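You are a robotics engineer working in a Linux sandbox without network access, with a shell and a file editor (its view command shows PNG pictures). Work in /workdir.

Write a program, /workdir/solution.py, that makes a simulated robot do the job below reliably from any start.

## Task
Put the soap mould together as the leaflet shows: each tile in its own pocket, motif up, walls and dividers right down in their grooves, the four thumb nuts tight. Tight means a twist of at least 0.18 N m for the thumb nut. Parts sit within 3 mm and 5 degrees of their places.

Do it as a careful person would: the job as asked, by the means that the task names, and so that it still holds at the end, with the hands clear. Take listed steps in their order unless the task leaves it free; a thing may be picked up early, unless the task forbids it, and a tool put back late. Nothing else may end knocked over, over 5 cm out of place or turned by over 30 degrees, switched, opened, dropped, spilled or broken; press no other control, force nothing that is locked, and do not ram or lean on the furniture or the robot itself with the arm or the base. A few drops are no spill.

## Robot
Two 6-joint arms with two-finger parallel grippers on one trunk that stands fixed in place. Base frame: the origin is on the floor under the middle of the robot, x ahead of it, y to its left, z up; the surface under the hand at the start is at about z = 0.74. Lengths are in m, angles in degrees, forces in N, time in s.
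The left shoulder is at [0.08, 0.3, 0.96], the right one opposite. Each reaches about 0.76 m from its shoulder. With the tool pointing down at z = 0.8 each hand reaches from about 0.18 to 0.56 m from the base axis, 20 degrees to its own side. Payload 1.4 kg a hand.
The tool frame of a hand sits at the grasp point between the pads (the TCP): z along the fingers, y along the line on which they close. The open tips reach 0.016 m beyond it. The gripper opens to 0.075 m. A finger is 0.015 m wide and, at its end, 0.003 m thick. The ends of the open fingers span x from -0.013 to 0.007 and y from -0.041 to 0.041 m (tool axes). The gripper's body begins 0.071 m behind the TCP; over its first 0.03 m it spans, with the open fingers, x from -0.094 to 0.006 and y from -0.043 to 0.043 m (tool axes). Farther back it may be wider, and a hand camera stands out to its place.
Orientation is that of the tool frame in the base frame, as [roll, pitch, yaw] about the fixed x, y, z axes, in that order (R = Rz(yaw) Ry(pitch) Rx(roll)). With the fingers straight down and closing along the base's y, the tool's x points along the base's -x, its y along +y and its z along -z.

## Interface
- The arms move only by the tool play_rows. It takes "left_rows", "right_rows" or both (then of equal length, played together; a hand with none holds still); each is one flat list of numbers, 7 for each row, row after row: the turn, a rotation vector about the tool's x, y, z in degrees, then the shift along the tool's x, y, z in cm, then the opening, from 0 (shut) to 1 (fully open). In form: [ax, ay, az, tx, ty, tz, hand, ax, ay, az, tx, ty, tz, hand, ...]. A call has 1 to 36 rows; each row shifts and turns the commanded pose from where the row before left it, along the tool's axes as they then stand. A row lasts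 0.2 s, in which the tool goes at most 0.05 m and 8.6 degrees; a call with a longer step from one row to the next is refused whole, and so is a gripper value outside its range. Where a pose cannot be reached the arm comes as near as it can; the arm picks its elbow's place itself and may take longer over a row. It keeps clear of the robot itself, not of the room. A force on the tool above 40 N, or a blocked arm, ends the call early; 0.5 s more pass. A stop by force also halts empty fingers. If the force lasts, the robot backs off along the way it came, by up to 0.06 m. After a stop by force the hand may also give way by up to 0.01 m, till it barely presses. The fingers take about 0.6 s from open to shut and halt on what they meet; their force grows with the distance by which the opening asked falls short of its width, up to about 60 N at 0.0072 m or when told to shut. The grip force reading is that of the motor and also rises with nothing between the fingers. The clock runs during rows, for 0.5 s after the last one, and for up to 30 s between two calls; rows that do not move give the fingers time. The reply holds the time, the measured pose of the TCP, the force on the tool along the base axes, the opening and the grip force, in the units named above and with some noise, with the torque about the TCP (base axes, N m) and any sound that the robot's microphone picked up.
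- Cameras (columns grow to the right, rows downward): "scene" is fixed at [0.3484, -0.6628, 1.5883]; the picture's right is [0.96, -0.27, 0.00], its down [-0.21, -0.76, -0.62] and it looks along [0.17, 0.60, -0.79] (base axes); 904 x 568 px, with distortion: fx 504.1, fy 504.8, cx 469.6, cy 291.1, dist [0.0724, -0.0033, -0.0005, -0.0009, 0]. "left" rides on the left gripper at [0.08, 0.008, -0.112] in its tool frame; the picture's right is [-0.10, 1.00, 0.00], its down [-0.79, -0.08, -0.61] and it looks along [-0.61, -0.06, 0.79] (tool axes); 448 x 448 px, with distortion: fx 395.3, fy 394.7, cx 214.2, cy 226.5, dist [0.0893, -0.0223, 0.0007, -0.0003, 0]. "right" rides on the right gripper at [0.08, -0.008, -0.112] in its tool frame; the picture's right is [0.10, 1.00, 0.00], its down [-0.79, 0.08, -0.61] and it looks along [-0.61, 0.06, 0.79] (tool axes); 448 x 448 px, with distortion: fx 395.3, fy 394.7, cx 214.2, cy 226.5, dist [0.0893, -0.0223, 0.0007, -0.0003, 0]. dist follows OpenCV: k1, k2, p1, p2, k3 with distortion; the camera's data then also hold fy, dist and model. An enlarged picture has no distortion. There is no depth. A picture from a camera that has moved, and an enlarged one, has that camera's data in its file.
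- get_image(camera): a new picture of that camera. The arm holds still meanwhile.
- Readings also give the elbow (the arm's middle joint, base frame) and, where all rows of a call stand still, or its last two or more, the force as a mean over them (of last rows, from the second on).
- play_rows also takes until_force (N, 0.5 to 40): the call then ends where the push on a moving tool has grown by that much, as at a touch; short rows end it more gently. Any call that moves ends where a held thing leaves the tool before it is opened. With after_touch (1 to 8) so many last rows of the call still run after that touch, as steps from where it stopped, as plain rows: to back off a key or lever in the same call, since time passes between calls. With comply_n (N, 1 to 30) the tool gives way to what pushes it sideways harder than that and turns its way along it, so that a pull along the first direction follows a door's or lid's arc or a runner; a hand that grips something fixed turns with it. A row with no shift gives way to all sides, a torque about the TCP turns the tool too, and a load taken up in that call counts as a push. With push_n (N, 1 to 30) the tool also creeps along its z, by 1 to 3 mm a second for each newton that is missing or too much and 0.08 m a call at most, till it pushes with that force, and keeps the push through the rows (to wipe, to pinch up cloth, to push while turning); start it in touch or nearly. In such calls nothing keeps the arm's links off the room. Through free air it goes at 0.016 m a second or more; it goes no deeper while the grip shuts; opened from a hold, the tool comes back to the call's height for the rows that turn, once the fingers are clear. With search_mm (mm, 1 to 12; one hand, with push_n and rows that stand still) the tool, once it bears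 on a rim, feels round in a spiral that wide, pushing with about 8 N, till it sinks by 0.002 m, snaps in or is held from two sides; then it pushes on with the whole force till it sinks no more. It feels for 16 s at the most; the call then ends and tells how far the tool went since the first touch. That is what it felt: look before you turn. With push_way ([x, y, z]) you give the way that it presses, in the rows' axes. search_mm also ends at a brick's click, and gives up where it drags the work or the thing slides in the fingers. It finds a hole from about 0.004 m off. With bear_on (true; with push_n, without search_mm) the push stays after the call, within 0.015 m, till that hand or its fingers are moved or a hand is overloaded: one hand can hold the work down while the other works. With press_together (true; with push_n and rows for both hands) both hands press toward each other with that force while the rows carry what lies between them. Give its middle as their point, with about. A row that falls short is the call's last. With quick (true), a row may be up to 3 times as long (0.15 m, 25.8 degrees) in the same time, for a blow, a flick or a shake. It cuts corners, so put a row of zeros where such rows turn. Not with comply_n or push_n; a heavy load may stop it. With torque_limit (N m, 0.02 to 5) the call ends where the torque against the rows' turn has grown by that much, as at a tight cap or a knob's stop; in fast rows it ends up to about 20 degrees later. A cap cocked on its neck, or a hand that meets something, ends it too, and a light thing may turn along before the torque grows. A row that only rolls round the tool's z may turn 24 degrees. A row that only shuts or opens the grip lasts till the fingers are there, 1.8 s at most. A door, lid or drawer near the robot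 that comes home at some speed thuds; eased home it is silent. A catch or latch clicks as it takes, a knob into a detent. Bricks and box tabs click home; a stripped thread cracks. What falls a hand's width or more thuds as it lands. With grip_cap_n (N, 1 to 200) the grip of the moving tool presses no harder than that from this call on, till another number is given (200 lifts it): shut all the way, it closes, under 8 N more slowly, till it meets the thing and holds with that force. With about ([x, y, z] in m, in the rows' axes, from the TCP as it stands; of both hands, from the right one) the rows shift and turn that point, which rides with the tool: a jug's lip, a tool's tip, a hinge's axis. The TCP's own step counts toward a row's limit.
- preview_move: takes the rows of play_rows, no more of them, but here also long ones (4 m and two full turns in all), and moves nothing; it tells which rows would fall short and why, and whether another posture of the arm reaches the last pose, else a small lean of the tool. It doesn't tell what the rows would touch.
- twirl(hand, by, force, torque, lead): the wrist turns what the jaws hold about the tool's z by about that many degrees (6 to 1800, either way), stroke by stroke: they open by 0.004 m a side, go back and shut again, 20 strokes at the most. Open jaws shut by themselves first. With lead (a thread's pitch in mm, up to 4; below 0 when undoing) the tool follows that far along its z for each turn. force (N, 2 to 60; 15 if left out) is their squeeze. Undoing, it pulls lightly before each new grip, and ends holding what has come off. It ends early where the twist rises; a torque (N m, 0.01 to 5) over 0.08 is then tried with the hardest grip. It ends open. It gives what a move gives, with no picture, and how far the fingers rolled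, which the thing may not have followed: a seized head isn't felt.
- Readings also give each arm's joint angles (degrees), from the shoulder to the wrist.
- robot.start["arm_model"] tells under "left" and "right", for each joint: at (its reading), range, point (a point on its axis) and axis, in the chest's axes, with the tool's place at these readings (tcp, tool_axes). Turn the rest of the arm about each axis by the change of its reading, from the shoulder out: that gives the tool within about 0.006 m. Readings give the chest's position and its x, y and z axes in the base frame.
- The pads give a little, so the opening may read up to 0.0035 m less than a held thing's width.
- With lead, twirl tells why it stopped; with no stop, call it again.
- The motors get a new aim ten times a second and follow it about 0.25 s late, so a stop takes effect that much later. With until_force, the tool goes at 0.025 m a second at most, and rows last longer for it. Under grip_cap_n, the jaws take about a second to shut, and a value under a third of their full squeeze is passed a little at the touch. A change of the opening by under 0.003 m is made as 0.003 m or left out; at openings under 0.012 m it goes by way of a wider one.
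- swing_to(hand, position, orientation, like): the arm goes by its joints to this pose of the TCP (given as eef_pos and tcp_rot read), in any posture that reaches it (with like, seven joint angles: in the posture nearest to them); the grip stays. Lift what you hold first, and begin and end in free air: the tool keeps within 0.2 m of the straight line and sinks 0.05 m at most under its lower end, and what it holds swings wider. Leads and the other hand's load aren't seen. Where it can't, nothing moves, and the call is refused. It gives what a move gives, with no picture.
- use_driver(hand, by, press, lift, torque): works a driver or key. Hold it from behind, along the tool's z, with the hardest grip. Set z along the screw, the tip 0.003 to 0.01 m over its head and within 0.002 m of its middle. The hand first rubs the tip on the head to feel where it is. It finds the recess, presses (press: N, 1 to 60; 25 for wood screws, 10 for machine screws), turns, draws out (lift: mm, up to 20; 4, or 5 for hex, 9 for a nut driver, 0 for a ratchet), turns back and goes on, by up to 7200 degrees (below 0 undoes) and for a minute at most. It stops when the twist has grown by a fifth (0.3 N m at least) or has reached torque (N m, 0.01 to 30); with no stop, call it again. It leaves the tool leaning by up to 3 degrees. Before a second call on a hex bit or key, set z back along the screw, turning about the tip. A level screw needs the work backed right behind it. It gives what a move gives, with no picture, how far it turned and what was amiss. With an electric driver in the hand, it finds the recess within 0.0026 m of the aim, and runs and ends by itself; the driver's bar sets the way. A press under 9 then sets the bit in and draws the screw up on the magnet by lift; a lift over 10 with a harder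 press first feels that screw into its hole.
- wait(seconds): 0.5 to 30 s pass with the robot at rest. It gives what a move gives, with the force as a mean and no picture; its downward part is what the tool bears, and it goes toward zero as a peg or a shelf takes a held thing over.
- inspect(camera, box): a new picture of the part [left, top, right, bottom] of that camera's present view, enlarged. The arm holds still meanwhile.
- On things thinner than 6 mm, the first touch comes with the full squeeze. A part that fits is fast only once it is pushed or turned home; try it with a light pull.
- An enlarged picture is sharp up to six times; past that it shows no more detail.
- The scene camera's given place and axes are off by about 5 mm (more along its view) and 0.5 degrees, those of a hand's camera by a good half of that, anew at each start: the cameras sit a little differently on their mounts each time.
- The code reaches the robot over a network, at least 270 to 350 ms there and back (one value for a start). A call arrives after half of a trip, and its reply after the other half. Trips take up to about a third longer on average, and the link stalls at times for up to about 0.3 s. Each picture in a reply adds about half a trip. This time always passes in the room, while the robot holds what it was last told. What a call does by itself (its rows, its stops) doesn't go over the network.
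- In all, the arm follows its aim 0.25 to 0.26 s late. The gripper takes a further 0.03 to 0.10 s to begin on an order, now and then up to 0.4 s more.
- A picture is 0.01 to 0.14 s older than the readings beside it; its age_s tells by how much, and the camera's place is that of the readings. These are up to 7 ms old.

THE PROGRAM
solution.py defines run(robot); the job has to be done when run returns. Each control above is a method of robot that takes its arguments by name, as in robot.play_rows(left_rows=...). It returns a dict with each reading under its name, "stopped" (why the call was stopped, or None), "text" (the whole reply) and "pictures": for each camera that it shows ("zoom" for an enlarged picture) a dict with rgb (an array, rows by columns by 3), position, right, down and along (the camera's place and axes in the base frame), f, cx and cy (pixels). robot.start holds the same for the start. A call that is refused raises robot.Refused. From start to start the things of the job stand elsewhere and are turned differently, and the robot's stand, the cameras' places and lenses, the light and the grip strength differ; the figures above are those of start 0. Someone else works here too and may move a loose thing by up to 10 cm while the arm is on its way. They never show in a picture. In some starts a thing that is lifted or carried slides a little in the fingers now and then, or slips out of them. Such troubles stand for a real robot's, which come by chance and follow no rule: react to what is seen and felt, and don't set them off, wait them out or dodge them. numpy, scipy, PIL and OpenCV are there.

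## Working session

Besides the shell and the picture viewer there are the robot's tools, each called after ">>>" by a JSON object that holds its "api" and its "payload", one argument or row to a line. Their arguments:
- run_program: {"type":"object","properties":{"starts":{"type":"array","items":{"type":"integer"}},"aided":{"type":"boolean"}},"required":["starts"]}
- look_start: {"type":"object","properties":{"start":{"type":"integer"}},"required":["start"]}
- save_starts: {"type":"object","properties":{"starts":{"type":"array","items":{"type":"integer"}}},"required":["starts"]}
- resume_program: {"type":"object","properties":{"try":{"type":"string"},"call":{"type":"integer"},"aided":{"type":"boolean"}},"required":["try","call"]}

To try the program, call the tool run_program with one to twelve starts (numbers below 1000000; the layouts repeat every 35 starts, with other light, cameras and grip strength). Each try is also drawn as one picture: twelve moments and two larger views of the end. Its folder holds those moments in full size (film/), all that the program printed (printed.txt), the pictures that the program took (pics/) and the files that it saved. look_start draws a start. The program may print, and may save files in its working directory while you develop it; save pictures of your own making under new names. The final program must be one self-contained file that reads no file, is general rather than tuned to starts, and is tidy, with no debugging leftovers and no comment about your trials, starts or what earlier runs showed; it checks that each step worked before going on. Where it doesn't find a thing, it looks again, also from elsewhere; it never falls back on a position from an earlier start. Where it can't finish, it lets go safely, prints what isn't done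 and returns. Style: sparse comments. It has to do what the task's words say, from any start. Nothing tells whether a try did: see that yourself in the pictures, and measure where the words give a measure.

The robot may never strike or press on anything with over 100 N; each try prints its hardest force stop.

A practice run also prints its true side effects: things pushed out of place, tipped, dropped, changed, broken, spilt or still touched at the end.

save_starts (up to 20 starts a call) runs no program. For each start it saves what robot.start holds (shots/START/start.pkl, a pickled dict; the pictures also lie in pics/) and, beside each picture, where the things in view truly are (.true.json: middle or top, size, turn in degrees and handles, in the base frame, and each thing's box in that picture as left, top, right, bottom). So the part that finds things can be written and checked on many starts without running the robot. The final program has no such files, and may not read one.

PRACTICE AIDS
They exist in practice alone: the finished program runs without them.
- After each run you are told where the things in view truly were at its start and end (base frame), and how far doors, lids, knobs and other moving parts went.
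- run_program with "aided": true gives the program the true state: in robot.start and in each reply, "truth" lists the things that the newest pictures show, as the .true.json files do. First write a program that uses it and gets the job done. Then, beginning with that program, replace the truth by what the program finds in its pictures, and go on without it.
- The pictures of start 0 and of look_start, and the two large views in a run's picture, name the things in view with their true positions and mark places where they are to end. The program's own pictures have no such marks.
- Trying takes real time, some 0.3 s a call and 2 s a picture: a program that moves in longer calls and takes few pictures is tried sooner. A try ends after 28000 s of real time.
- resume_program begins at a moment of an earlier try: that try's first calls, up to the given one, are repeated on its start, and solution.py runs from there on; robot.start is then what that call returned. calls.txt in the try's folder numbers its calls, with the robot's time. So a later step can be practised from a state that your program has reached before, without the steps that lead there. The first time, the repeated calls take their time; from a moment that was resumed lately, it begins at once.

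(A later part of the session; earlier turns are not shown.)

```bash
cd /workdir && cat src/60_job.py src/70_hands.py
```

```text
# ---------------------------------------------------------------- what is known of the table, and how the hands look at it

def bump(point, width):
    return np.exp(-0.5 * ((CELLS[:, :2] - point[:2]) ** 2).sum(1) / width ** 2)


def resting(outwards):
    return np.array([-outwards, 10, 94, 76, 90, -2 * max(outwards - 40, 0)]) * DEG


class Lookout:
    def __init__(self, robot):
        self.rig = Rig(robot)
        self.steps = leaflet()
        self.slots = sum(self.steps, [])
        self.base, self.rack = Thing('base', np.eye(4)), Thing('rack', np.eye(4))
        self.parts = [Thing(slot.kind, np.eye(4), slot.name) for slot in self.slots]
        for part, y in zip([p for p in self.parts if 'divider' in p.kind], RACK_SLOTS):
            part.parent, part.T = self.rack, shift(y=y, z=0.006)
        self.things = []
        self.alarm = self.outline = self.rack_home = self.arranged = None

    def around(self, *but):
        return [t for t in self.things if t not in but]

    def riders(self, thing):
        return [t for t in self.parts if t.parent is thing]

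    def loose(self):
        return [t for t in self.parts if t in self.things and t.parent in (None, self.rack)]

    def lost(self):
        return [t for t in (self.base, self.rack, *self.parts) if t not in self.things and t.parent is None]

    def due(self):
        return next((left for step in self.steps if (left := [slot for slot in step if not slot.done])), [])

    def lose(self, thing):
        for part in [thing] + self.riders(thing) * (thing is self.rack):
            part.attach(None)
            self.things = self.around(part, *self.riders(part) * (part is self.base))
        self.alarm = thing.world[:3, 3]

    def obstacles(self, arm):
        return self.around(arm.held) + self.rig.other(arm).body()

    def swing(self, arm, T, opening=None):
        goal = arm.solve(T) if np.ndim(T) == 2 else T
        if arm.ease(goal) < -6 * DEG:
            raise Trouble(f'the {arm.name} arm cannot reach there')
        if opening is not None and not arm.held:
            arm.asked = opening
        self.rig.follow({arm: self.rig.rows_through(arm, route(arm, goal, self.obstacles(arm)) or [goal])})
        arm.fix = np.eye(4)
        arm.take(arm.read)

    def park(self, arm, outwards=40):
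        if abs(arm.q - resting(outwards)).max() > 5 * DEG:
            self.swing(arm, resting(outwards))

    def use(self, arm):
        self.park(self.rig.other(arm))

    def find_mount(self, arm):
        """Finds how the camera sits on the hand from the open fingers in its picture."""
        self.rig.grip({arm: WIDEST})
        fingers = Thing('fingers', np.eye(4), parent=arm.tool)
        fit = Fit([View(self.rig.picture(arm.name), arm.camera)], [fingers], {arm.camera: spread(3, 0.25)}, spacing=3)
        if fit.search(count=6000).search(count=300).refine().support()[0] < 0.55:
            fit.undo()

    def spot_base(self):
        """Finds the base in the scene camera's picture, moving the arms if they hide it."""
        rig, best = self.rig, (0, None)
        wide = View(rig.robot.start['pictures']['scene'], rig.scene)
        uv = wide.project(grid((0.3, 0.8), (-0.25, 0.25), (TABLE, TABLE), step=0.5))
        half = min(max(np.ptp(uv, axis=0) / wide.size), 1) * wide.size / 2
        middle = np.clip(uv.mean(0), half, wide.size - half)
        arm, points = rig.arms[int(rig.scene.T[1, 3] < 0)], grid((0.32, 0.68), (-0.17, 0.17), (TABLE, TABLE), step=0.04)
        seen = lambda q: in_sight(rig.scene.T[:3, 3], points, arm.limbs(q) + hand_things(arm.truly(q), WIDEST)).mean()
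        self.use(arm)
        for outwards in sorted((40, 60, 80, 15, -10, -40), key=lambda a: abs(a - 40) / 400 - seen(resting(a))):
            self.park(arm, outwards)
            picture = rig.picture('scene', np.r_[middle - half, middle + half])
            view = View(picture, Node(camera_pose(picture)), rig.left.body() + rig.right.body(), spread((3, 3, 12), 0.3))
            value = find_base([view], self.base, [], []) * len(showing(view, surface(self.base), [])) / 24
            best = max(best, (value, self.base.T), key=lambda option: option[0])
            if value > 0.75:
                break
        if best[0] < 0.4:
            raise Trouble('the base is nowhere to be seen')
        self.base.T, self.things = best[1], [self.base]

    def calibrate(self, arm):
        """Learns where the hand truly is from pictures of the base, and gives those pictures."""
        self.use(arm)
        arm.forget()
        postures = overlooks(arm, apply(self.base.world, grid((-0.04, 0.04), (-0.04, 0.04), (0.02, 0.02), step=0.02)), (0.22, 0.44))[:150]
        views = []
        for _ in range(min(16, len(postures))):
            if len(views) < 2:
                worth = 0.1 * RNG.random(len(postures)) - (arm.truly(postures) @ arm.camera.T)[:, 2, 2]
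            else:
                worth = np.linalg.slogdet(arm.camera_doubt(postures))[1] - 0.3 * abs(postures - arm.q).max(1)
            self.swing(arm, postures[worth.argmax()], WIDEST)
            postures = np.delete(postures, worth.argmax(), 0)
            view = self.rig.look(arm).frozen()
            fit = Fit([view], [self.base], {view.camera: np.linalg.cholesky(arm.camera_doubt(arm.q))})
            support, points = fit.search(count=20000 if len(views) < 3 else 4000).search(count=300).refine().support()
            if support > 0.68 and points > 60:
                arm.learn(view.camera.T, fit.error(view.camera))
                views.append(view)
            if len(views) == 6:
                break
        if len(views) < 4:
            raise Trouble(f'the {arm.name} camera does not make out the base')
        return views

    def prepare(self):
        for arm in self.rig.arms:
            self.find_mount(arm)
        self.spot_base()
        for arm in self.rig.arms:
            views = self.calibrate(arm)
        orient(views, self.base, on_table(0.3, 0.1), [], 2)
        DECK.T = shift(*np.mean([apply(arm.links[0], arm.foot) - arm.foot for arm in self.rig.arms], 0)[:2], TABLE)
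        self.search()
        self.outline, self.rack_home = border(self.things), self.rack.T if self.rack in self.things else None

    def scan(self, wanted, count):
        """Pictures from the free hands of the cells that are most wanted; lowers the want for those seen."""
        pool, rows = [], []
        for arm in [arm for arm in self.rig.arms if not arm.held]:
            weight = wanted * np.clip(0.6 + 5 * arm.side * CELLS[:, 1], 0.01, 1)
            postures = overlooks(arm, RNG.choice(CELLS, 500, p=weight / weight.sum()), (0.25, 0.5))[:400]
            pool += [(arm, q, C[:3, 3]) for q, C in zip(postures, arm.truly(postures) @ arm.camera.T)]
            rows.append(coverage(arm.truly(postures) @ arm.camera.T))
        seen, eyes, chosen, views = np.vstack(rows), np.array([eye for *_, eye in pool]), [], []
        for _ in range(count if pool else 0):
            best = (seen @ wanted).argmax()
            chosen.append(pool[best])
            wanted *= 1 - 0.7 * seen[best]
            seen[np.linalg.norm(eyes - eyes[best], axis=1) < 0.06] *= 0.5
        for arm, q, _ in sorted(chosen, key=lambda c: (c[0].side, c[1][0])):
            self.use(arm)
            self.swing(arm, q, WIDEST)
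            views.append(self.rig.look(arm).frozen())
        return views

    def review(self, views):
        """Gives up the things that these views should show and do not."""
        for thing in [t for t in self.things if t.parent is None]:
            others = self.around(thing, *self.riders(thing))
            clear = [v for v in views if len(showing(v, surface(thing), others)) >= 18]
            if clear and thing in self.things:
                before = thing.T
                value = examine(clear, thing, sliding(thing, 3, 2), others, self.riders(thing))
                if value < (0.56 if thing.kind == 'nut' else 0.62):
                    thing.T = before
                    if value < 0.4 or thing.kind != 'nut' or shade(clear, surface(thing), 'nut', others) < 0.25:
                        self.lose(thing)

    def identify(self, tile, views):
        """Gives a tile the colour, of those not yet in the mould, that it has shown so far."""
        tile.tint += tint(views, tile, self.things)
        rivals = [t for t in self.parts if t.kind == 'tile' and t.parent is not self.base]
        like = min(rivals, key=lambda t: abs(wrap(np.angle(tile.tint) - HUES[t.name] * DEG)))
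        tile.name, like.name = like.name, tile.name

    def recognise(self, views, fallen, least):
        """Looks for the lost things in these views; gives the places of those that fewer than the least number show."""
        base, rack, doubtful = self.base, self.rack, []
        if base in self.lost() and find_base(views, base, self.riders(base), self.things) > 0.68:
            self.things += [base] + self.riders(base)
        if rack in self.lost() and self.riders(rack) and find_rack(views, rack, self.riders(rack), self.things):
            self.things += [rack] + self.riders(rack)
        for slot in [slot for slot in self.due() if fallen and not slot.part and base in self.things]:
            for part in [t for t in self.lost() if t.name == slot.name][:1]:
                self.things += [part] * find_at(views, part, base.world @ slot.poses[0], self.things)
        for thing in detect(views, [t for t in self.lost() if t is not base and not self.riders(t)], self.things, fallen):
            if sum(len(showing(v, surface(thing), self.things)) >= 8 for v in views) < least:
                doubtful.append(thing.world[:3, 3])
            else:
                self.things.append(thing)
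                if thing.kind == 'tile':
                    thing.tint = 0
                    self.identify(thing, views)
        for part in self.loose():
            if 'divider' in part.kind and upright(part) and rack in self.things and gap(part.world, rack.world)[0] < 0.06:
                part.attach(rack)
        return doubtful

    def search(self):
        """Looks over the table, first round the spot where something happened, till everything is found."""
        spot, views = self.alarm, []
        wanted = np.ones(len(CELLS)) if spot is None else bump(spot, 0.08)
        for turn_, count in enumerate((12, 3, 3, 4, 4) if spot is None else (3, 3, 4, 6, 6)):
            views = (views + self.scan(wanted, count))[-20:]
            if spot is not None:
                self.review(views[-count:])
            doubtful = self.recognise(views, spot is not None or turn_ > 2, 2 if turn_ < 3 else 1)
            self.alarm = None
            if not self.lost():
                return
            near_deck = bump(np.array([0.26, 0]), 0.13) * any(t.kind == 'nut' for t in self.lost())
            wanted = wanted / wanted.max() * (1 + 4 * near_deck) + sum(bump(point, 0.05) for point in doubtful)
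            wanted += 0 if spot is None else 0.5 * bump(self.lost()[0].world[:3, 3], 0.12 + 0.1 * turn_)

    def sight(self, arm, thing, reach=5):
        """Fits a thing and its neighbours to a new picture from this hand."""
        F, size = stance(thing)
        near = [t for t in self.things if t.parent is None]
        near = [t for t, room in zip(near, gaps(size, np.array([planar(F)[0]]), planar(F)[1], near)) if room < 0.07]
        main = thing.chain()[-1]
        priors = {t: sliding(t, reach, 0.6 * reach) if t is main else sliding(t, 3, 1.5) for t in near}
        priors.update({t: spread((3, 0.3, 0), (1, 0, 0)) for t in self.riders(self.rack) if self.rack in near})
        priors[arm.tool] = spread(1.5, 0.3)
        view = self.rig.look(arm)
        fit = Fit([view], near + [r for t in near for r in self.riders(t)], priors, self.things)
        fit.search([main, arm.tool], [main] + self.riders(main))
        for t in priors:
            if t not in (main, arm.tool):
                fit.search([t], [t] + self.riders(t), 500)
        if shift_along(fit.refine().views, thing, self.things):
            return self.sight(arm, thing, 2) if reach > 2 else None
        support, points = fit.support(thing)
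        gone = [t for t in near if fit.support(t)[0] < 0.25 and len(showing(view, surface(t), self.around(t))) > 15
                and shade([view], surface(t), t.kind, self.around(t)) < 0.15]
        gone += [thing] * int(support < (0.45 if thing.kind == 'nut' else 0.55) or points < 12)
        if gone:
            fit.undo()
            for t in gone:
                self.lose(t)
            raise Trouble(f'the {gone[-1].name} is not where it was')
        arm.keep_fix()
        if thing.kind == 'tile':
            self.identify(thing, [view])

    def observe(self, arm, goal, part):
        """Brings this hand's camera to where it sees the ends of the part go into their places."""
        length, _, height = part.shape.size
        entry = ENTRY[part.kind]
        points = apply(goal, grid((-length / 2, length / 2), (0, 0), (max(entry, height) + 0.002, entry + height), step=length / 6))
        postures, ways = viewpoints(arm, points.mean(0), (max(0.2, 0.06 + 0.85 * length), 0.55), (15, 62), 7000)
        cameras = arm.truly(postures) @ arm.camera.T
        facing = abs(ways @ goal[:3, 1]) if part.kind != 'nut' else np.hypot(*ways.T[:2])
        worth = facing - 0.8 * np.linalg.norm(cameras[:, :3, 3] - points.mean(0), axis=1) - 0.05 * abs(postures - arm.q).max(1)
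        worth[arm.truly(postures)[:, 0, 3] > 0.62] = -np.inf
        things, cloud, best = self.obstacles(arm), hand_points(WIDEST), (-np.inf, None)
        hand = self.rig.other(arm).body()
        things += [Thing(t.kind, raised(t.world, rise)) for rise in (0.03, -entry - 0.012) for t in hand]
        for i in np.argsort(-worth[:900]):
            if worth[i] <= best[0]:
                break
            X = apply(inverse(cameras[i]), points)
            uv = X[:, :2] / X[:, 2:]
            seen = (abs(uv[:, 0]) < 0.5) & (uv[:, 1] > -0.54) & (uv[:, 1] < 0.1) & in_sight(cameras[i, :3, 3], points, hand)
            value = worth[i] + 2 * (seen.mean() - 1)
            if value > best[0] and clearance(arm.truly(postures[i]), cloud, things, 0.03) >= 0.025:
                if all(apart(arm.limbs(q)[1:], things[-len(hand):] + hand) > 0.03 for q in np.linspace(postures[i], arm.q, 4)[:3]):
                    best = value, postures[i]
        if best[1] is not None:
            self.swing(arm, best[1], WIDEST)
        return best[1] is not None

    def watch(self, arms, part, doubt, mould=True):
        """Fits a part in the hand or just let go, and the mould under it, to new pictures from these hands."""
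        views = [self.rig.look(arm) for arm in arms]
        mould = [self.base] + [t for t in self.riders(self.base) if t is not part] if mould else []
        held, size = part.parent is arms[0].tool, part.shape.size
        tilts = np.minimum(0.004 / np.maximum(size[1::-1], 0.02) / DEG, 5) * (1 if size[2] < size[1] else (0.05, 1.5))
        for k in (doubt, 3):
< truncated lines 273-274 >
...        priors.update({arm.tool: spread(1.5 * doubt, 0.3 * doubt) for arm in arms if mould or arm is not arms[0]})
            priors.update({self.base: on_table(3 * k, 1.2 * k)} if mould else {})
            priors[part] = pinched(part, k * k + k) if held else spread((1, 1, 3), (*tilts, 0.5))
            fit = Fit(views, [part] + mould, priors, self.things, spacing=4)
            if mould:
                fit.search([self.base] + [arm.tool for arm in arms], mould, 4000)
            fit.search([part] + [arm.tool for arm in arms[1:] if not mould], [part], 3000).refine()
            shares = (fit.support(part), 0.33 if part.kind == 'nut' else 0.48), (fit.support(*mould), 0.45 * bool(mould))
            part_seen, mould_seen = (support >= least or points < 15 for (support, points), least in shares)
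            if part_seen and mould_seen:
                for arm in arms:
                    arm.keep_fix()
                return
            fit.undo()
        missing = part if mould_seen else self.base
        if missing is self.base or not held:
            self.lose(missing)
        raise Trouble(f'the {missing.name} is not where it should be')


def pinched(part, k):
    """A prior for a part that may have slid and turned between the pads."""
    return np.kron(np.eye(2), part.T[:3, :3].T) * spread((2 * k, 0.3, 1.3 * k), (0.2, 2 * k, 0.2))

# ---------------------------------------------------------------- what the hands do

def spiral(part, T, radius, rows):
    """Poses that circle in on this one; a long part is also turned to and fro."""
    middle, length = (T @ part.T)[:3, 3], part.shape.size[0]
    twist = UP * 1.2 / length * (length > 0.1)
    return [shift(r * np.cos(k), r * np.sin(k)) @ about(middle, twist * r * np.sin(0.6 * k)) @ T
            for r, k in zip(np.linspace(radius, 0, rows), np.arange(rows) * np.pi / 4 + RNG.uniform(0, 6))]


class Hands(Lookout):
    def press(self, arm, poses, force):
        """Lets the tool creep straight down, till it pushes with that force, while it goes through these poses."""
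        path = self.rig.reachable(arm, poses + [raised(poses[-1], -0.01)])
        way = arm.read[:3, :3].T @ unit(path.pop()[:3, 3] - path[-1][:3, 3])
        return self.rig.play({arm: path}, push_n=force, push_way=way.tolist())

    def rise(self, arm, height=HOVER):
        """Lifts the tool straight up, as far as the arm can."""
        start = arm.tool.T
        for _ in range(3):
            risen = arm.tool.T[2, 3] - start[2, 3]
            poses = line(raised(start, risen), raised(start, height), 0.015)
            poses = poses[:np.r_[arm.ease(arm.solve(poses)) > -6 * DEG, False].argmin()]
            if poses and risen < height - 0.007:
                self.rig.follow({arm: self.rig.reachable(arm, poses)})

    def approach(self, arm, thing, target, opening):
        """Brings the tool over a pose that is tied to a thing, and corrects it by what the hand's camera shows."""
        self.use(arm)
        self.swing(arm, lookout(arm, raised(target(), HOVER)), opening)
        for reach in (5, 2, 2):
            self.sight(arm, thing, reach)
            hover = lookout(arm, raised(target(), HOVER))
            if gap(arm.tool.T, hover)[0] < 0.003:
                break
            self.rig.move(arm, hover)
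        return target()

    def close(self, way):
        arm, part = way.arm, way.part
        self.rig.grip({arm: 0}, grip_cap_n=200)
        if not max(-0.004, -0.6 * way.width) < arm.opening - way.width < 0.002:
            self.rig.grip({arm: way.opening})
            raise Trouble(f'the fingers missed the {part.name}')
        part.attach(arm.tool)
        middle = apply(part.T, UP * part.shape.size[2] / 2)
        across = part.T[:3, :3] @ way.grasp[:3, 1]
        part.T = shift(y=-middle[1]) @ about(middle, np.cross(across, (0, 1, 0))) @ part.T
        arm.held, arm.width, arm.tries = part, arm.opening, 0

    def release(self, arm, spare=0.004):
        part, arm.held = arm.held, None
        self.rig.grip({arm: arm.width + 0.001 + spare})
        part.attach(None)

    def pick(self, way):
        arm, part, rig = way.arm, way.part, self.rig
        part.handled += 1
        T = self.approach(arm, part, way.pick, way.opening)
        F, size = stance(part)
        rig.settle(arm, raised(T, F[2, 3] + size[2] + 0.003 - apply(T, TIPS)[:, 2].min()), 0.001, tries=2)
        rig.move(arm, T, step=0.012)
        rig.settle(arm, T, 0.0012, tries=2)
        if gap(arm.tool.T, T)[0] > 0.004:
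            raise Trouble(f'the hand does not get down to the {part.name}')
        in_mould = gaps(size, np.array([planar(F)[0]]), planar(F)[1], [self.base]) == 0
        self.close(way)
        self.rise(arm, max(HOVER, in_mould * (ENTRY[part.kind] + 0.01)))

    def put_down(self, arm, goal):
        part = arm.held
        self.swing(arm, raised(goal @ inverse(part.T), 0.02))
        self.watch([arm], part, 1, mould=False)
        T = goal @ inverse(part.T)
        self.rig.move(arm, raised(T, 0.006), raised(T, -0.001), step=0.005)
        self.rig.settle(arm, T, 0.002, tries=1)
        self.release(arm, 0.008)
        part.T = flat(*part.T[:2, 3], 0, 0) @ shift(*-goal[:2, 3]) @ goal
        self.rise(arm)
        self.sight(arm, part)

    def hand_over(self, give, take, meeting):
        giver, taker, part, rig = give.arm, take.arm, give.part, self.rig
        self.pick(give)
        self.swing(giver, meeting @ give.grasp)
        self.swing(taker, part.world @ take.grasp @ shift(z=-0.05), take.opening)
        for doubt, back in ((1, 0.025), (0.5, 0)):
            self.watch([giver, taker], part, doubt, mould=False)
            rig.settle(taker, part.world @ take.grasp @ shift(z=-back), 0.0012, tries=2)
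        self.close(take)
        giver.held = None
        rig.grip({giver: give.opening})
        rig.move(giver, giver.tool.T @ shift(z=-0.05))
        self.park(giver)

    def misfit(self, part, where):
        """How far the corners of the part's underside are beside their places, and how high the lowest and the highest are."""
        points = corners(part.shape.hull[0])[::2] * (part.kind != 'nut')
        off = apply(inverse(self.base.world @ where) @ part.world, points) - points
        return abs(off[:, :2]).max(), off[:, 2].min(), off[:, 2].max()

    def seated(self, part, where):
        aside, low, high = self.misfit(part, where)
        return aside < 0.004 and low < 0.0035 and high < min(0.55 * ENTRY[part.kind], 0.005)

    def fix(self, part, slot, where):
        slot.part, part.parent, part.T = part, self.base, where.copy()

    def holding(self, arm, where, height):
        """The tool's pose that has its part that high over a place, as level as the arm's reach allows."""
        goal = self.base.world @ where
        tilt = np.cross(UP, (inverse(goal) @ arm.held.world)[:3, 2])
        poses = raised(np.array([goal @ pose(turn(share * tilt)) for share in (0, 0.3, 0.6, 1)]) @ inverse(arm.held.T), height)
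        return poses[np.minimum(arm.ease(arm.solve(poses)), -3 * DEG).argmax()]

    def place(self, arm, slot, where):
        """Sets a part over its place while both cameras watch, dips it till it enters, and then works it home."""
        rig, part, entry = self.rig, arm.held, ENTRY[slot.kind]
        tool_at = functools.partial(self.holding, arm, where)
        self.use(arm)
        self.swing(arm, tool_at(entry + 0.012))
        arms = [arm] + [rig.other(arm)] * self.observe(rig.other(arm), self.base.world @ where, part)
        self.watch(arms, part, 1)
        for height in (0.008, 0.005, 0.005):
            rig.follow({arm: rig.way_in(arm, tool_at(entry + height))})
            self.watch(arms, part, 0.5)
            if self.misfit(part, where)[0] < 0.0015:
                break
        dips = pushes = 0
        while not self.seated(part, where):
            aside, low, high = self.misfit(part, where)
            if dips > 10 or pushes > 5:
                raise Trouble(f'the {part.name} does not go home')
            if aside < 0.004 and high < entry - 0.0015:
                if pushes:
                    self.press(arm, spiral(part, tool_at((low + high) / 2), min(0.001 * pushes, 0.002), 16), 8)
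                else:
                    rig.play({arm: rig.rows_along(arm, [tool_at(-0.002)], 0.005)}, until_force=18)
                pushes += 1
            elif part.kind == 'tile' and aside < 0.004 and dips % 3:
                level = lambda T: flat(*T[:2, 3], 0, yaw_of(T))
                self.press(arm, spiral(part, level(self.base.world @ where) @ inverse(level(part.world)) @ arm.tool.T, 0.005, 32), 6)
                dips += 1
            else:
                if dips:
                    rig.trim(arm, 0.7, low < entry + 0.0015)
                over, under = tool_at(entry + 0.003), tool_at(entry - 0.005)
                dip = line(over, under, 0.003) + spiral(part, under, 0.003, 20 * (dips % 3 == 2))
                rig.play({arm: rig.way_in(arm, over) + rig.reachable(arm, dip)})
                dips += 1
            self.watch(arms, part, 0.6)
        self.release(arm, 0.003)
        part.T = self.base.world @ where
        self.rise(arm)
        part.attach(self.base)
        self.watch(arms, part, 0.6)
        if not self.seated(part, where):
            part.attach(None)
            raise Trouble(f'the {part.name} does not sit right')
        self.fix(part, slot, where)

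    def follow_nut(self, arm, nut):
        """Fits the mould and the nut's height on its stud to a new picture."""
        mould, before = [self.base] + self.riders(self.base), nut.T
        priors = {nut: spread((0, 0, 1), 0), self.base: on_table(3, 1.2), arm.tool: spread(0.7, 0.15)}
        fit = Fit([self.rig.look(arm)], mould, priors, self.things, spacing=3)
        if fit.search([self.base, arm.tool], mould).search([nut], [nut], 100).refine().support()[0] < 0.42:
            fit.undo()
            self.lose(self.base)
            raise Trouble('the mould is not where it was')
        arm.keep_fix()
        nut.T = between(before, nut.T, 0.5)
        nut.T[2, 3] = max(nut.T[2, 3], NUT_SEAT)

    def tighten(self, slot):
        """Spins a nut down with a light grip, then turns it with the full grip till it resists."""
        rig, nut = self.rig, slot.part
        nut.handled += 1
        arm, tilt, first, last, entry = strokes(rig.arms, nut)
        turning = lambda a, b, step: [arm.read] + rig.reachable(arm, [
            raised(nut_pose(nut, yaw, tilt), min(yaw - a, 0) * PITCH) for yaw in np.linspace(a, b, int(abs(a - b) / step) + 2)[1:]])
        twist = lambda: rig.reply[arm.name + '_moment'][2]
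        self.use(arm)
        self.swing(arm, raised(nut_pose(nut, entry, tilt), HOVER), 0.042)
        self.follow_nut(arm, nut)
        rig.move(arm, raised(nut_pose(nut, entry, tilt), 0.015), nut_pose(nut, entry, tilt), step=0.012)
        start, idle = entry, [0.1]
        for _ in range(int(11 * 2 * np.pi / (first - last)) + 3):
            rig.settle(arm, nut_pose(nut, start, tilt), 0.0018, 0, tries=1)
            arm.asked, yaw = 0, last
            if nut.T[2, 3] > NUT_SEAT + 0.0006:
                stopped = rig.play({arm: turning(start, last, 13 * DEG)}, quick=True, grip_cap_n=12)
                idle.append(twist())
            else:
                rig.grip({arm: 0}, grip_cap_n=200)
                ends = np.linspace(start, last, int((start - last) / (40 * DEG)) + 2)
                for begin, yaw in zip(ends, ends[1:]):
                    stopped = rig.play({arm: turning(begin, yaw, 5 * DEG)[1:]}, torque_limit=0.45)
                    slot.tight = 'torque' in (stopped or '') or twist() > max(np.median(idle), 0.1) + 0.26
                    if slot.tight or stopped:
                        break
            if stopped:
                yaw = last + (yaw_of(arm.tool.T @ inverse(nut_pose(nut, last, tilt))) + 0.3) % (2 * np.pi) - 0.3
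            elif arm.opening < 0.018:
                slot.part, slot.tight = None, False
                self.lose(nut)
                raise Trouble('the nut is not on its stud')
            nut.T[2, 3] = max(nut.T[2, 3] + (yaw - start) * PITCH, NUT_SEAT)
            start = entry if slot.tight else first
            if stopped or slot.tight or nut.T[2, 3] < NUT_SEAT + 0.001:
                rig.grip({arm: 0.042})
            arm.asked = 0.042
            rig.follow({arm: turning(yaw, start, 22 * DEG)}, quick=True)
            if slot.tight:
                return self.rise(arm)
            self.follow_nut(arm, nut)
        raise Trouble('a nut does not get tight')

    def slide(self, arm, thing, touch, move, hook):
        """Draws a thing along the table under the shut fingertips, or the rack by a divider."""
        rig = self.rig
        T = self.approach(arm, thing, lambda: thing.world @ touch, 0)
        rig.move(arm, raised(T, HOVER), raised(T, 0.002), step=0.012)
        if hook:
            slack = shift(*0.012 * unit(move[:3, 3]))
            rig.move(arm, slack @ move @ T, step=0.008)
            rig.move(arm, move @ T, step=0.008)
        else:
            self.press(arm, [T] * 5 + [W @ touch for W in line(thing.world, move @ thing.world, 0.008, 3 * DEG)], 8 if thing is self.rack else 5)
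        thing.T = move @ thing.T
        self.rise(arm)
        self.sight(arm, thing, 12)

    def drag_base(self, target):
        """Pinches a stud with each hand and takes the base to the target, or part of the way."""
        rig, base = self.rig, self.base
        height = max([0.062] + [t.T[2, 3] + t.shape.size[2] + 0.002 for t in self.riders(base) if t.kind != 'nut'])
        studs = [np.r_[slot.poses[0][:2, 3], height] for slot in self.steps[-1] if not slot.part]
        for share in (1, 0.6, 0.3):
            goal = between(base.world, target, share)
            grips = base_drag(rig.arms, base, goal, studs, self.around(base, *self.riders(base)))
            if grips:
                break
        else:
            raise Trouble('the hands cannot take hold of the base')
        planned = base.world
        at = lambda arm, B: shift(*apply(B, grips[arm][0]) - apply(planned, grips[arm][0])) @ grips[arm][1]
        for arm in rig.arms:
            self.swing(arm, raised(at(arm, base.world), 0.045), 0.026)
            self.sight(arm, base)
        for rise in (0.033, 0):
            rig.follow({arm: rig.rows_along(arm, [raised(at(arm, base.world), rise)], 0.012) for arm in rig.arms})
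        rig.grip({arm: 0 for arm in rig.arms}, grip_cap_n=15)
        if not all(0.002 < arm.opening < 0.009 for arm in rig.arms):
            raise Trouble('the fingers missed a stud')
        way = line(base.world, goal, 0.009, 3 * DEG)
        base.T = goal
        rig.follow({arm: rig.reachable(arm, [at(arm, B) for B in way]) for arm in rig.arms})
        rig.grip({arm: 0.026 for arm in rig.arms})
        rig.follow({arm: rig.rows_along(arm, [raised(at(arm, goal), 0.045)], 0.015) for arm in rig.arms})
        self.sight(rig.right, base)
```

```bash
cd /workdir && cat src/80_job.py; sed -n 270,276p src/60_job.py
```

```text
# ---------------------------------------------------------------- the job

EASY, AWKWARD = 5, 14


class Job(Hands):
    def goals(self, slot):
        return [self.base.world @ where for where in slot.poses]

    def nearest_first(self, thing):
        return sorted(self.rig.arms, key=lambda arm: np.linalg.norm(thing.world[:3, 3] - arm.foot))

    def anywhere(self, arms, part):
        return lambda spots, yaws: awkwardness(arms, part.kind, spots, yaws, 0.46)

    def relocate(self, part, cost_of, ghosts=(), suits=lambda goal: True):
        """Moves a part to a free place on the table, if there is a way."""
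        goals = free_places(part, self.things + list(ghosts), self.outline, cost_of)
        for batch in (goals[:4], goals[4:12], goals[12:]):
            batch = list(filter(suits, batch))
            for arm in self.nearest_first(part) if batch else ():
                way = plan(arm, part, self.things, batch, 0.012)
                if way and way.cost < 2 * AWKWARD:
                    self.pick(way)
                    self.put_down(arm, way.goal)
                    return True
        return False

    def clear_away(self, parts, ghosts):
        """Moves parts out of the way of these shapes, and if possible also out of the rack's way."""
        lane = complex(*self.rack.world[:2, 3]) - np.linspace(0.05, 0.2, 4)[:, None]
        for part in parts:
            reach = self.anywhere(self.nearest_first(part)[:1], part)
            if not self.relocate(part, lambda spots, yaws: reach(spots, yaws) + 3 * (abs(spots - lane).min(0) < 0.11), ghosts):
                return False
        return True

    def shove(self, thing, cost_of):
        """Slides a thing to a place where it costs less, if there is a way."""
        riders = self.riders(thing)
        for hook, arm in itertools.product([True, False][not riders:], self.nearest_first(thing)):
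            way = slide_plan(arm, thing, riders, hook, self.things, self.outline, functools.partial(cost_of, arm))
            if way:
                touch, move, blockers = way
                ghosts = [Thing(t.kind, between(t.world, move @ t.world, s)) for t in [thing] + riders for s in (0.33, 0.67, 1)]
                if self.clear_away(blockers, ghosts):
                    self.slide(arm, thing, touch, move, hook)
                    return True
        return False

    def draw_near(self, part):
        """Slides a part, or the rack that it stands in, to where a hand can take it, if there is a way."""
        wanted = self.riders(self.rack) if part.parent else [part]
        return self.shove(part.chain()[-1], lambda arm, moves, turns: sum(
            awkwardness([arm], t.kind, planar(t.world)[0] + moves, yaw_of(t.world) + turns, 0.47) for t in wanted))

    def return_rack(self):
        for _ in range(4 if self.rack_home is not None and self.rack in self.things else 0):
            off, askew = planar(self.rack.T)[0] - planar(self.rack_home)[0], wrap(yaw_of(self.rack.T) - yaw_of(self.rack_home), np.pi)
            cost_of = lambda arm, moves, turns: (abs(off + moves) / 0.005) ** 2 + ((askew + turns) / (3 * DEG)) ** 2
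            if cost_of(None, 0, 0) < 25 or not self.shove(self.rack, cost_of):
                return

    def arrange(self):
        """Takes the base to where the arms reach all that is left to do, and moves the nuts that the mould would shut in."""
        for _ in range(4):
            needs = []
            for slot in [s for s in self.slots if not s.done]:
                sides = {self.nearest_first(t)[0] for t in self.loose() if t.name == slot.name and slot.kind != 'nut'}
                needs.append((slot, {arm: 12 * bool(sides and arm not in sides) for arm in self.rig.arms}))
            target, blockers = base_target(self.base, needs, self.around(self.base, *self.riders(self.base)), self.outline)
            mould = [Thing('base', target)] + [Thing(slot.kind, target @ slot.poses[0]) for slot in self.slots]
            for nut in [t for t in self.loose() if t.kind == 'nut' and t not in blockers]:
                ways = (plan(arm, nut, mould + [t for t in self.loose() if t.kind == 'nut']) for arm in self.nearest_first(nut))
                blockers += [nut] * (not any(way and way.cost < EASY for way in ways))
            if self.clear_away(blockers, [Thing('base', between(self.base.world, target, share)) for share in (0.33, 0.67, 1)]):
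                if gap(target, self.base.world)[0] < 1e-6:
                    return
                self.drag_base(target)

    def deliver(self, arm, slots):
        """Puts the part in this hand into one of the slots, or else down on the table."""
        part = arm.held
        arm.tries += 1
        options = [(slot, where) for slot in slots if slot.name == part.name and arm.tries <= 3 for where in slot.poses]
        for goals in ([self.base.world @ where for _, where in options], None):
            goals = free_places(part, self.things, self.outline, self.anywhere([arm], part)) if goals is None else goals
            poses = np.array(goals).reshape(-1, 4, 4) @ inverse(part.T)
            cost = strain(arm, poses, ENTRY[part.kind] + 0.008, 4 * DEG) + 0.05 * np.arange(len(poses))
            cost += [max(0.002 - clearance(T, hand_points(arm.width + 0.004), self.around(part), table=False), 0) / 0.0005 for T in poses]
            if len(cost) and cost.min() < np.inf:
                return self.place(arm, *options[cost.argmin()]) if options else self.put_down(arm, goals[cost.argmin()])
            options = []
        raise Trouble(f'there is no place for the {part.name}')

    def bring(self, part, slot):
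        """Makes a part ready for a slot that it cannot be taken straight to; tells whether there was a way."""
        entry, goals = ENTRY[slot.kind], self.goals(slot)
        ways = [way for way in (plan(arm, part, self.things) for arm in self.rig.arms) if way]
        steady = part.parent is self.rack or grounded(part) and stance(part)[1][2] < 0.03
        if steady and min([way.cost for way in ways], default=np.inf) > EASY and self.draw_near(part):
            return True
        if upright(part) and 'divider' not in part.kind:
            for arm in self.rig.arms if ways else ():
                suits = lambda goal: (way := plan(arm, part, self.things, goals, entry, at=goal)) and way.cost < AWKWARD - 3
                if plan(arm, part, self.things, goals, entry, offered=True) and self.relocate(part, self.anywhere([arm], part), suits=suits):
                    return True
            return False
        for to_table in (False, True):
            for giver in [way.arm for way in ways]:
                taker = self.rig.other(giver)
                if to_table:
                    standing = Thing(part.kind, shift(0.4, 0, TABLE))
                    goals = free_places(standing, self.around(part), self.outline, self.anywhere([taker], part))[:6]
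                way = goals and handover(giver, taker, part, self.things, goals, entry)
                if way:
                    self.hand_over(*way)
                    return True
        return False

    def fill(self, slots):
        """Takes up a part for one of these slots, or does what is needed before that."""
        pairs = [(slot, part) for slot in slots for part in self.loose() if part.name == slot.name]
        strays = [t for t in self.loose() if t.parent is None and not grounded(t)]
        if strays:
            top = max(strays, key=lambda t: stance(t)[0][2, 3])
            if all(part is not top for _, part in pairs) and self.relocate(top, self.anywhere(self.nearest_first(top)[:1], top)):
                return
            pairs = [(slot, part) for slot, part in pairs if part is top] or pairs
        if not pairs:
            self.search()
            if any(t.name == slot.name for t in self.loose() for slot in slots):
                return
            raise Trouble(f'the {slots[0].name} is nowhere to be seen')
        best = None
        for rank in (0, 1):
            for slot, part in pairs:
                if upright(part) and not (best and best.cost < EASY):
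                    way = plan(self.nearest_first(part)[rank], part, self.things, self.goals(slot), ENTRY[slot.kind])
                    best = way if way and (not best or way.cost < best.cost) else best
        if not best or best.cost > AWKWARD:
            pairs.sort(key=lambda pair: np.linalg.norm(pair[1].world[:3, 3] - self.nearest_first(pair[1])[0].foot))
            if any(self.bring(part, slot) for slot, part in pairs):
                return
            if not best:
                self.arranged = None
                raise Trouble(f'no hand can bring the {pairs[0][1].name} to its place')
        self.pick(best)

    def adopt(self):
        """Counts parts that turn out to lie in their places."""
        for slot, part in itertools.product(self.due(), self.loose()):
            for where in slot.poses:
                if not slot.part and part.parent is None and part.name == slot.name and self.seated(part, where):
                    self.fix(part, slot, where)

    def advance(self):
        """Does the next thing that is due, and tells whether there was any."""
        self.adopt()
        due, holding = self.due(), [arm for arm in self.rig.arms if arm.held]
        if not due:
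            return False
        if self.base not in self.things:
            self.search()
            if self.base not in self.things:
                raise Trouble('the base is nowhere to be seen')
        elif holding:
            self.deliver(holding[0], [slot for slot in due if not slot.part])
        elif self.arranged is None or gap(self.arranged, self.base.world)[0] > 0.03:
            self.arrange()
            self.arranged = self.base.world
        elif any(slot.part for slot in due):
            self.tighten(next(slot for slot in due if slot.part))
        else:
            if not self.riders(self.rack):
                self.return_rack()
            self.fill(due)
        return True

    def recover(self):
        """Gets the hands clear after a trouble, and looks at what has changed."""
        for arm in sorted(self.rig.arms, key=lambda arm: bool(arm.held)):
            part = arm.held
            if part and (arm.opening < 0.6 * arm.width or part.parent is not arm.tool):
                arm.held = None
                if part.parent is arm.tool:
                    self.lose(part)
            if not arm.held and arm.asked == 0 and arm.opening > 0.002:
                self.rig.grip({arm: arm.opening + 0.008})
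            if arm.tool.T[2, 3] < TABLE + 0.15:
                if self.alarm is None and not arm.held:
                    self.alarm = arm.tool.T[:3, 3]
                self.rise(arm, HOVER + (ENTRY[part.kind] if arm.held else 0))
            if self.rig.other(arm).held and not arm.held:
                self.park(arm)
        if self.outline is None:
            self.prepare()
        elif self.alarm is not None:
            self.search()

    def finish(self):
        for arm in self.rig.arms:
            if arm.held:
                self.deliver(arm, [])
        for arm in self.rig.arms:
            self.park(arm)

    def work(self):
        troubled, troubles = True, 0
        for _ in range(240):
            try:
                if troubled:
                    self.recover()
                    troubled = False
                if not self.advance():
                    break
            except (Trouble, self.rig.robot.Refused) as trouble:
                print('Trouble:', trouble)
                troubled, troubles = True, troubles + 1
                if troubles > 36:
                    break
        try:
            self.recover() if troubled else None
            self.finish()
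        except (Trouble, self.rig.robot.Refused) as trouble:
            print('Trouble:', trouble)
        left = [slot.name + ' is not ' + ('tight' if slot.part else 'in its place') for slot in self.slots if not slot.done]
        print('Not done: ' + '; '.join(left) if left else 'The mould is put together.')


def run(robot):
    Job(robot).work()
        held, size = part.parent is arms[0].tool, part.shape.size
        tilts = np.minimum(0.004 / np.maximum(size[1::-1], 0.02) / DEG, 5) * (1 if size[2] < size[1] else (0.05, 1.5))
        for k in (doubt, 3):
            priors = {t: on_table(0.35 * doubt, 0.1 * doubt) for t in mould if t.kind != 'tile'}
            priors.update({arm.tool: spread(1.5 * doubt, 0.3 * doubt) for arm in arms if mould or arm is not arms[0]})
            priors.update({self.base: on_table(3 * k, 1.2 * k)} if mould else {})
            priors[part] = pinched(part, k * k + k) if held else spread((1, 1, 3), (*tilts, 0.5))
```

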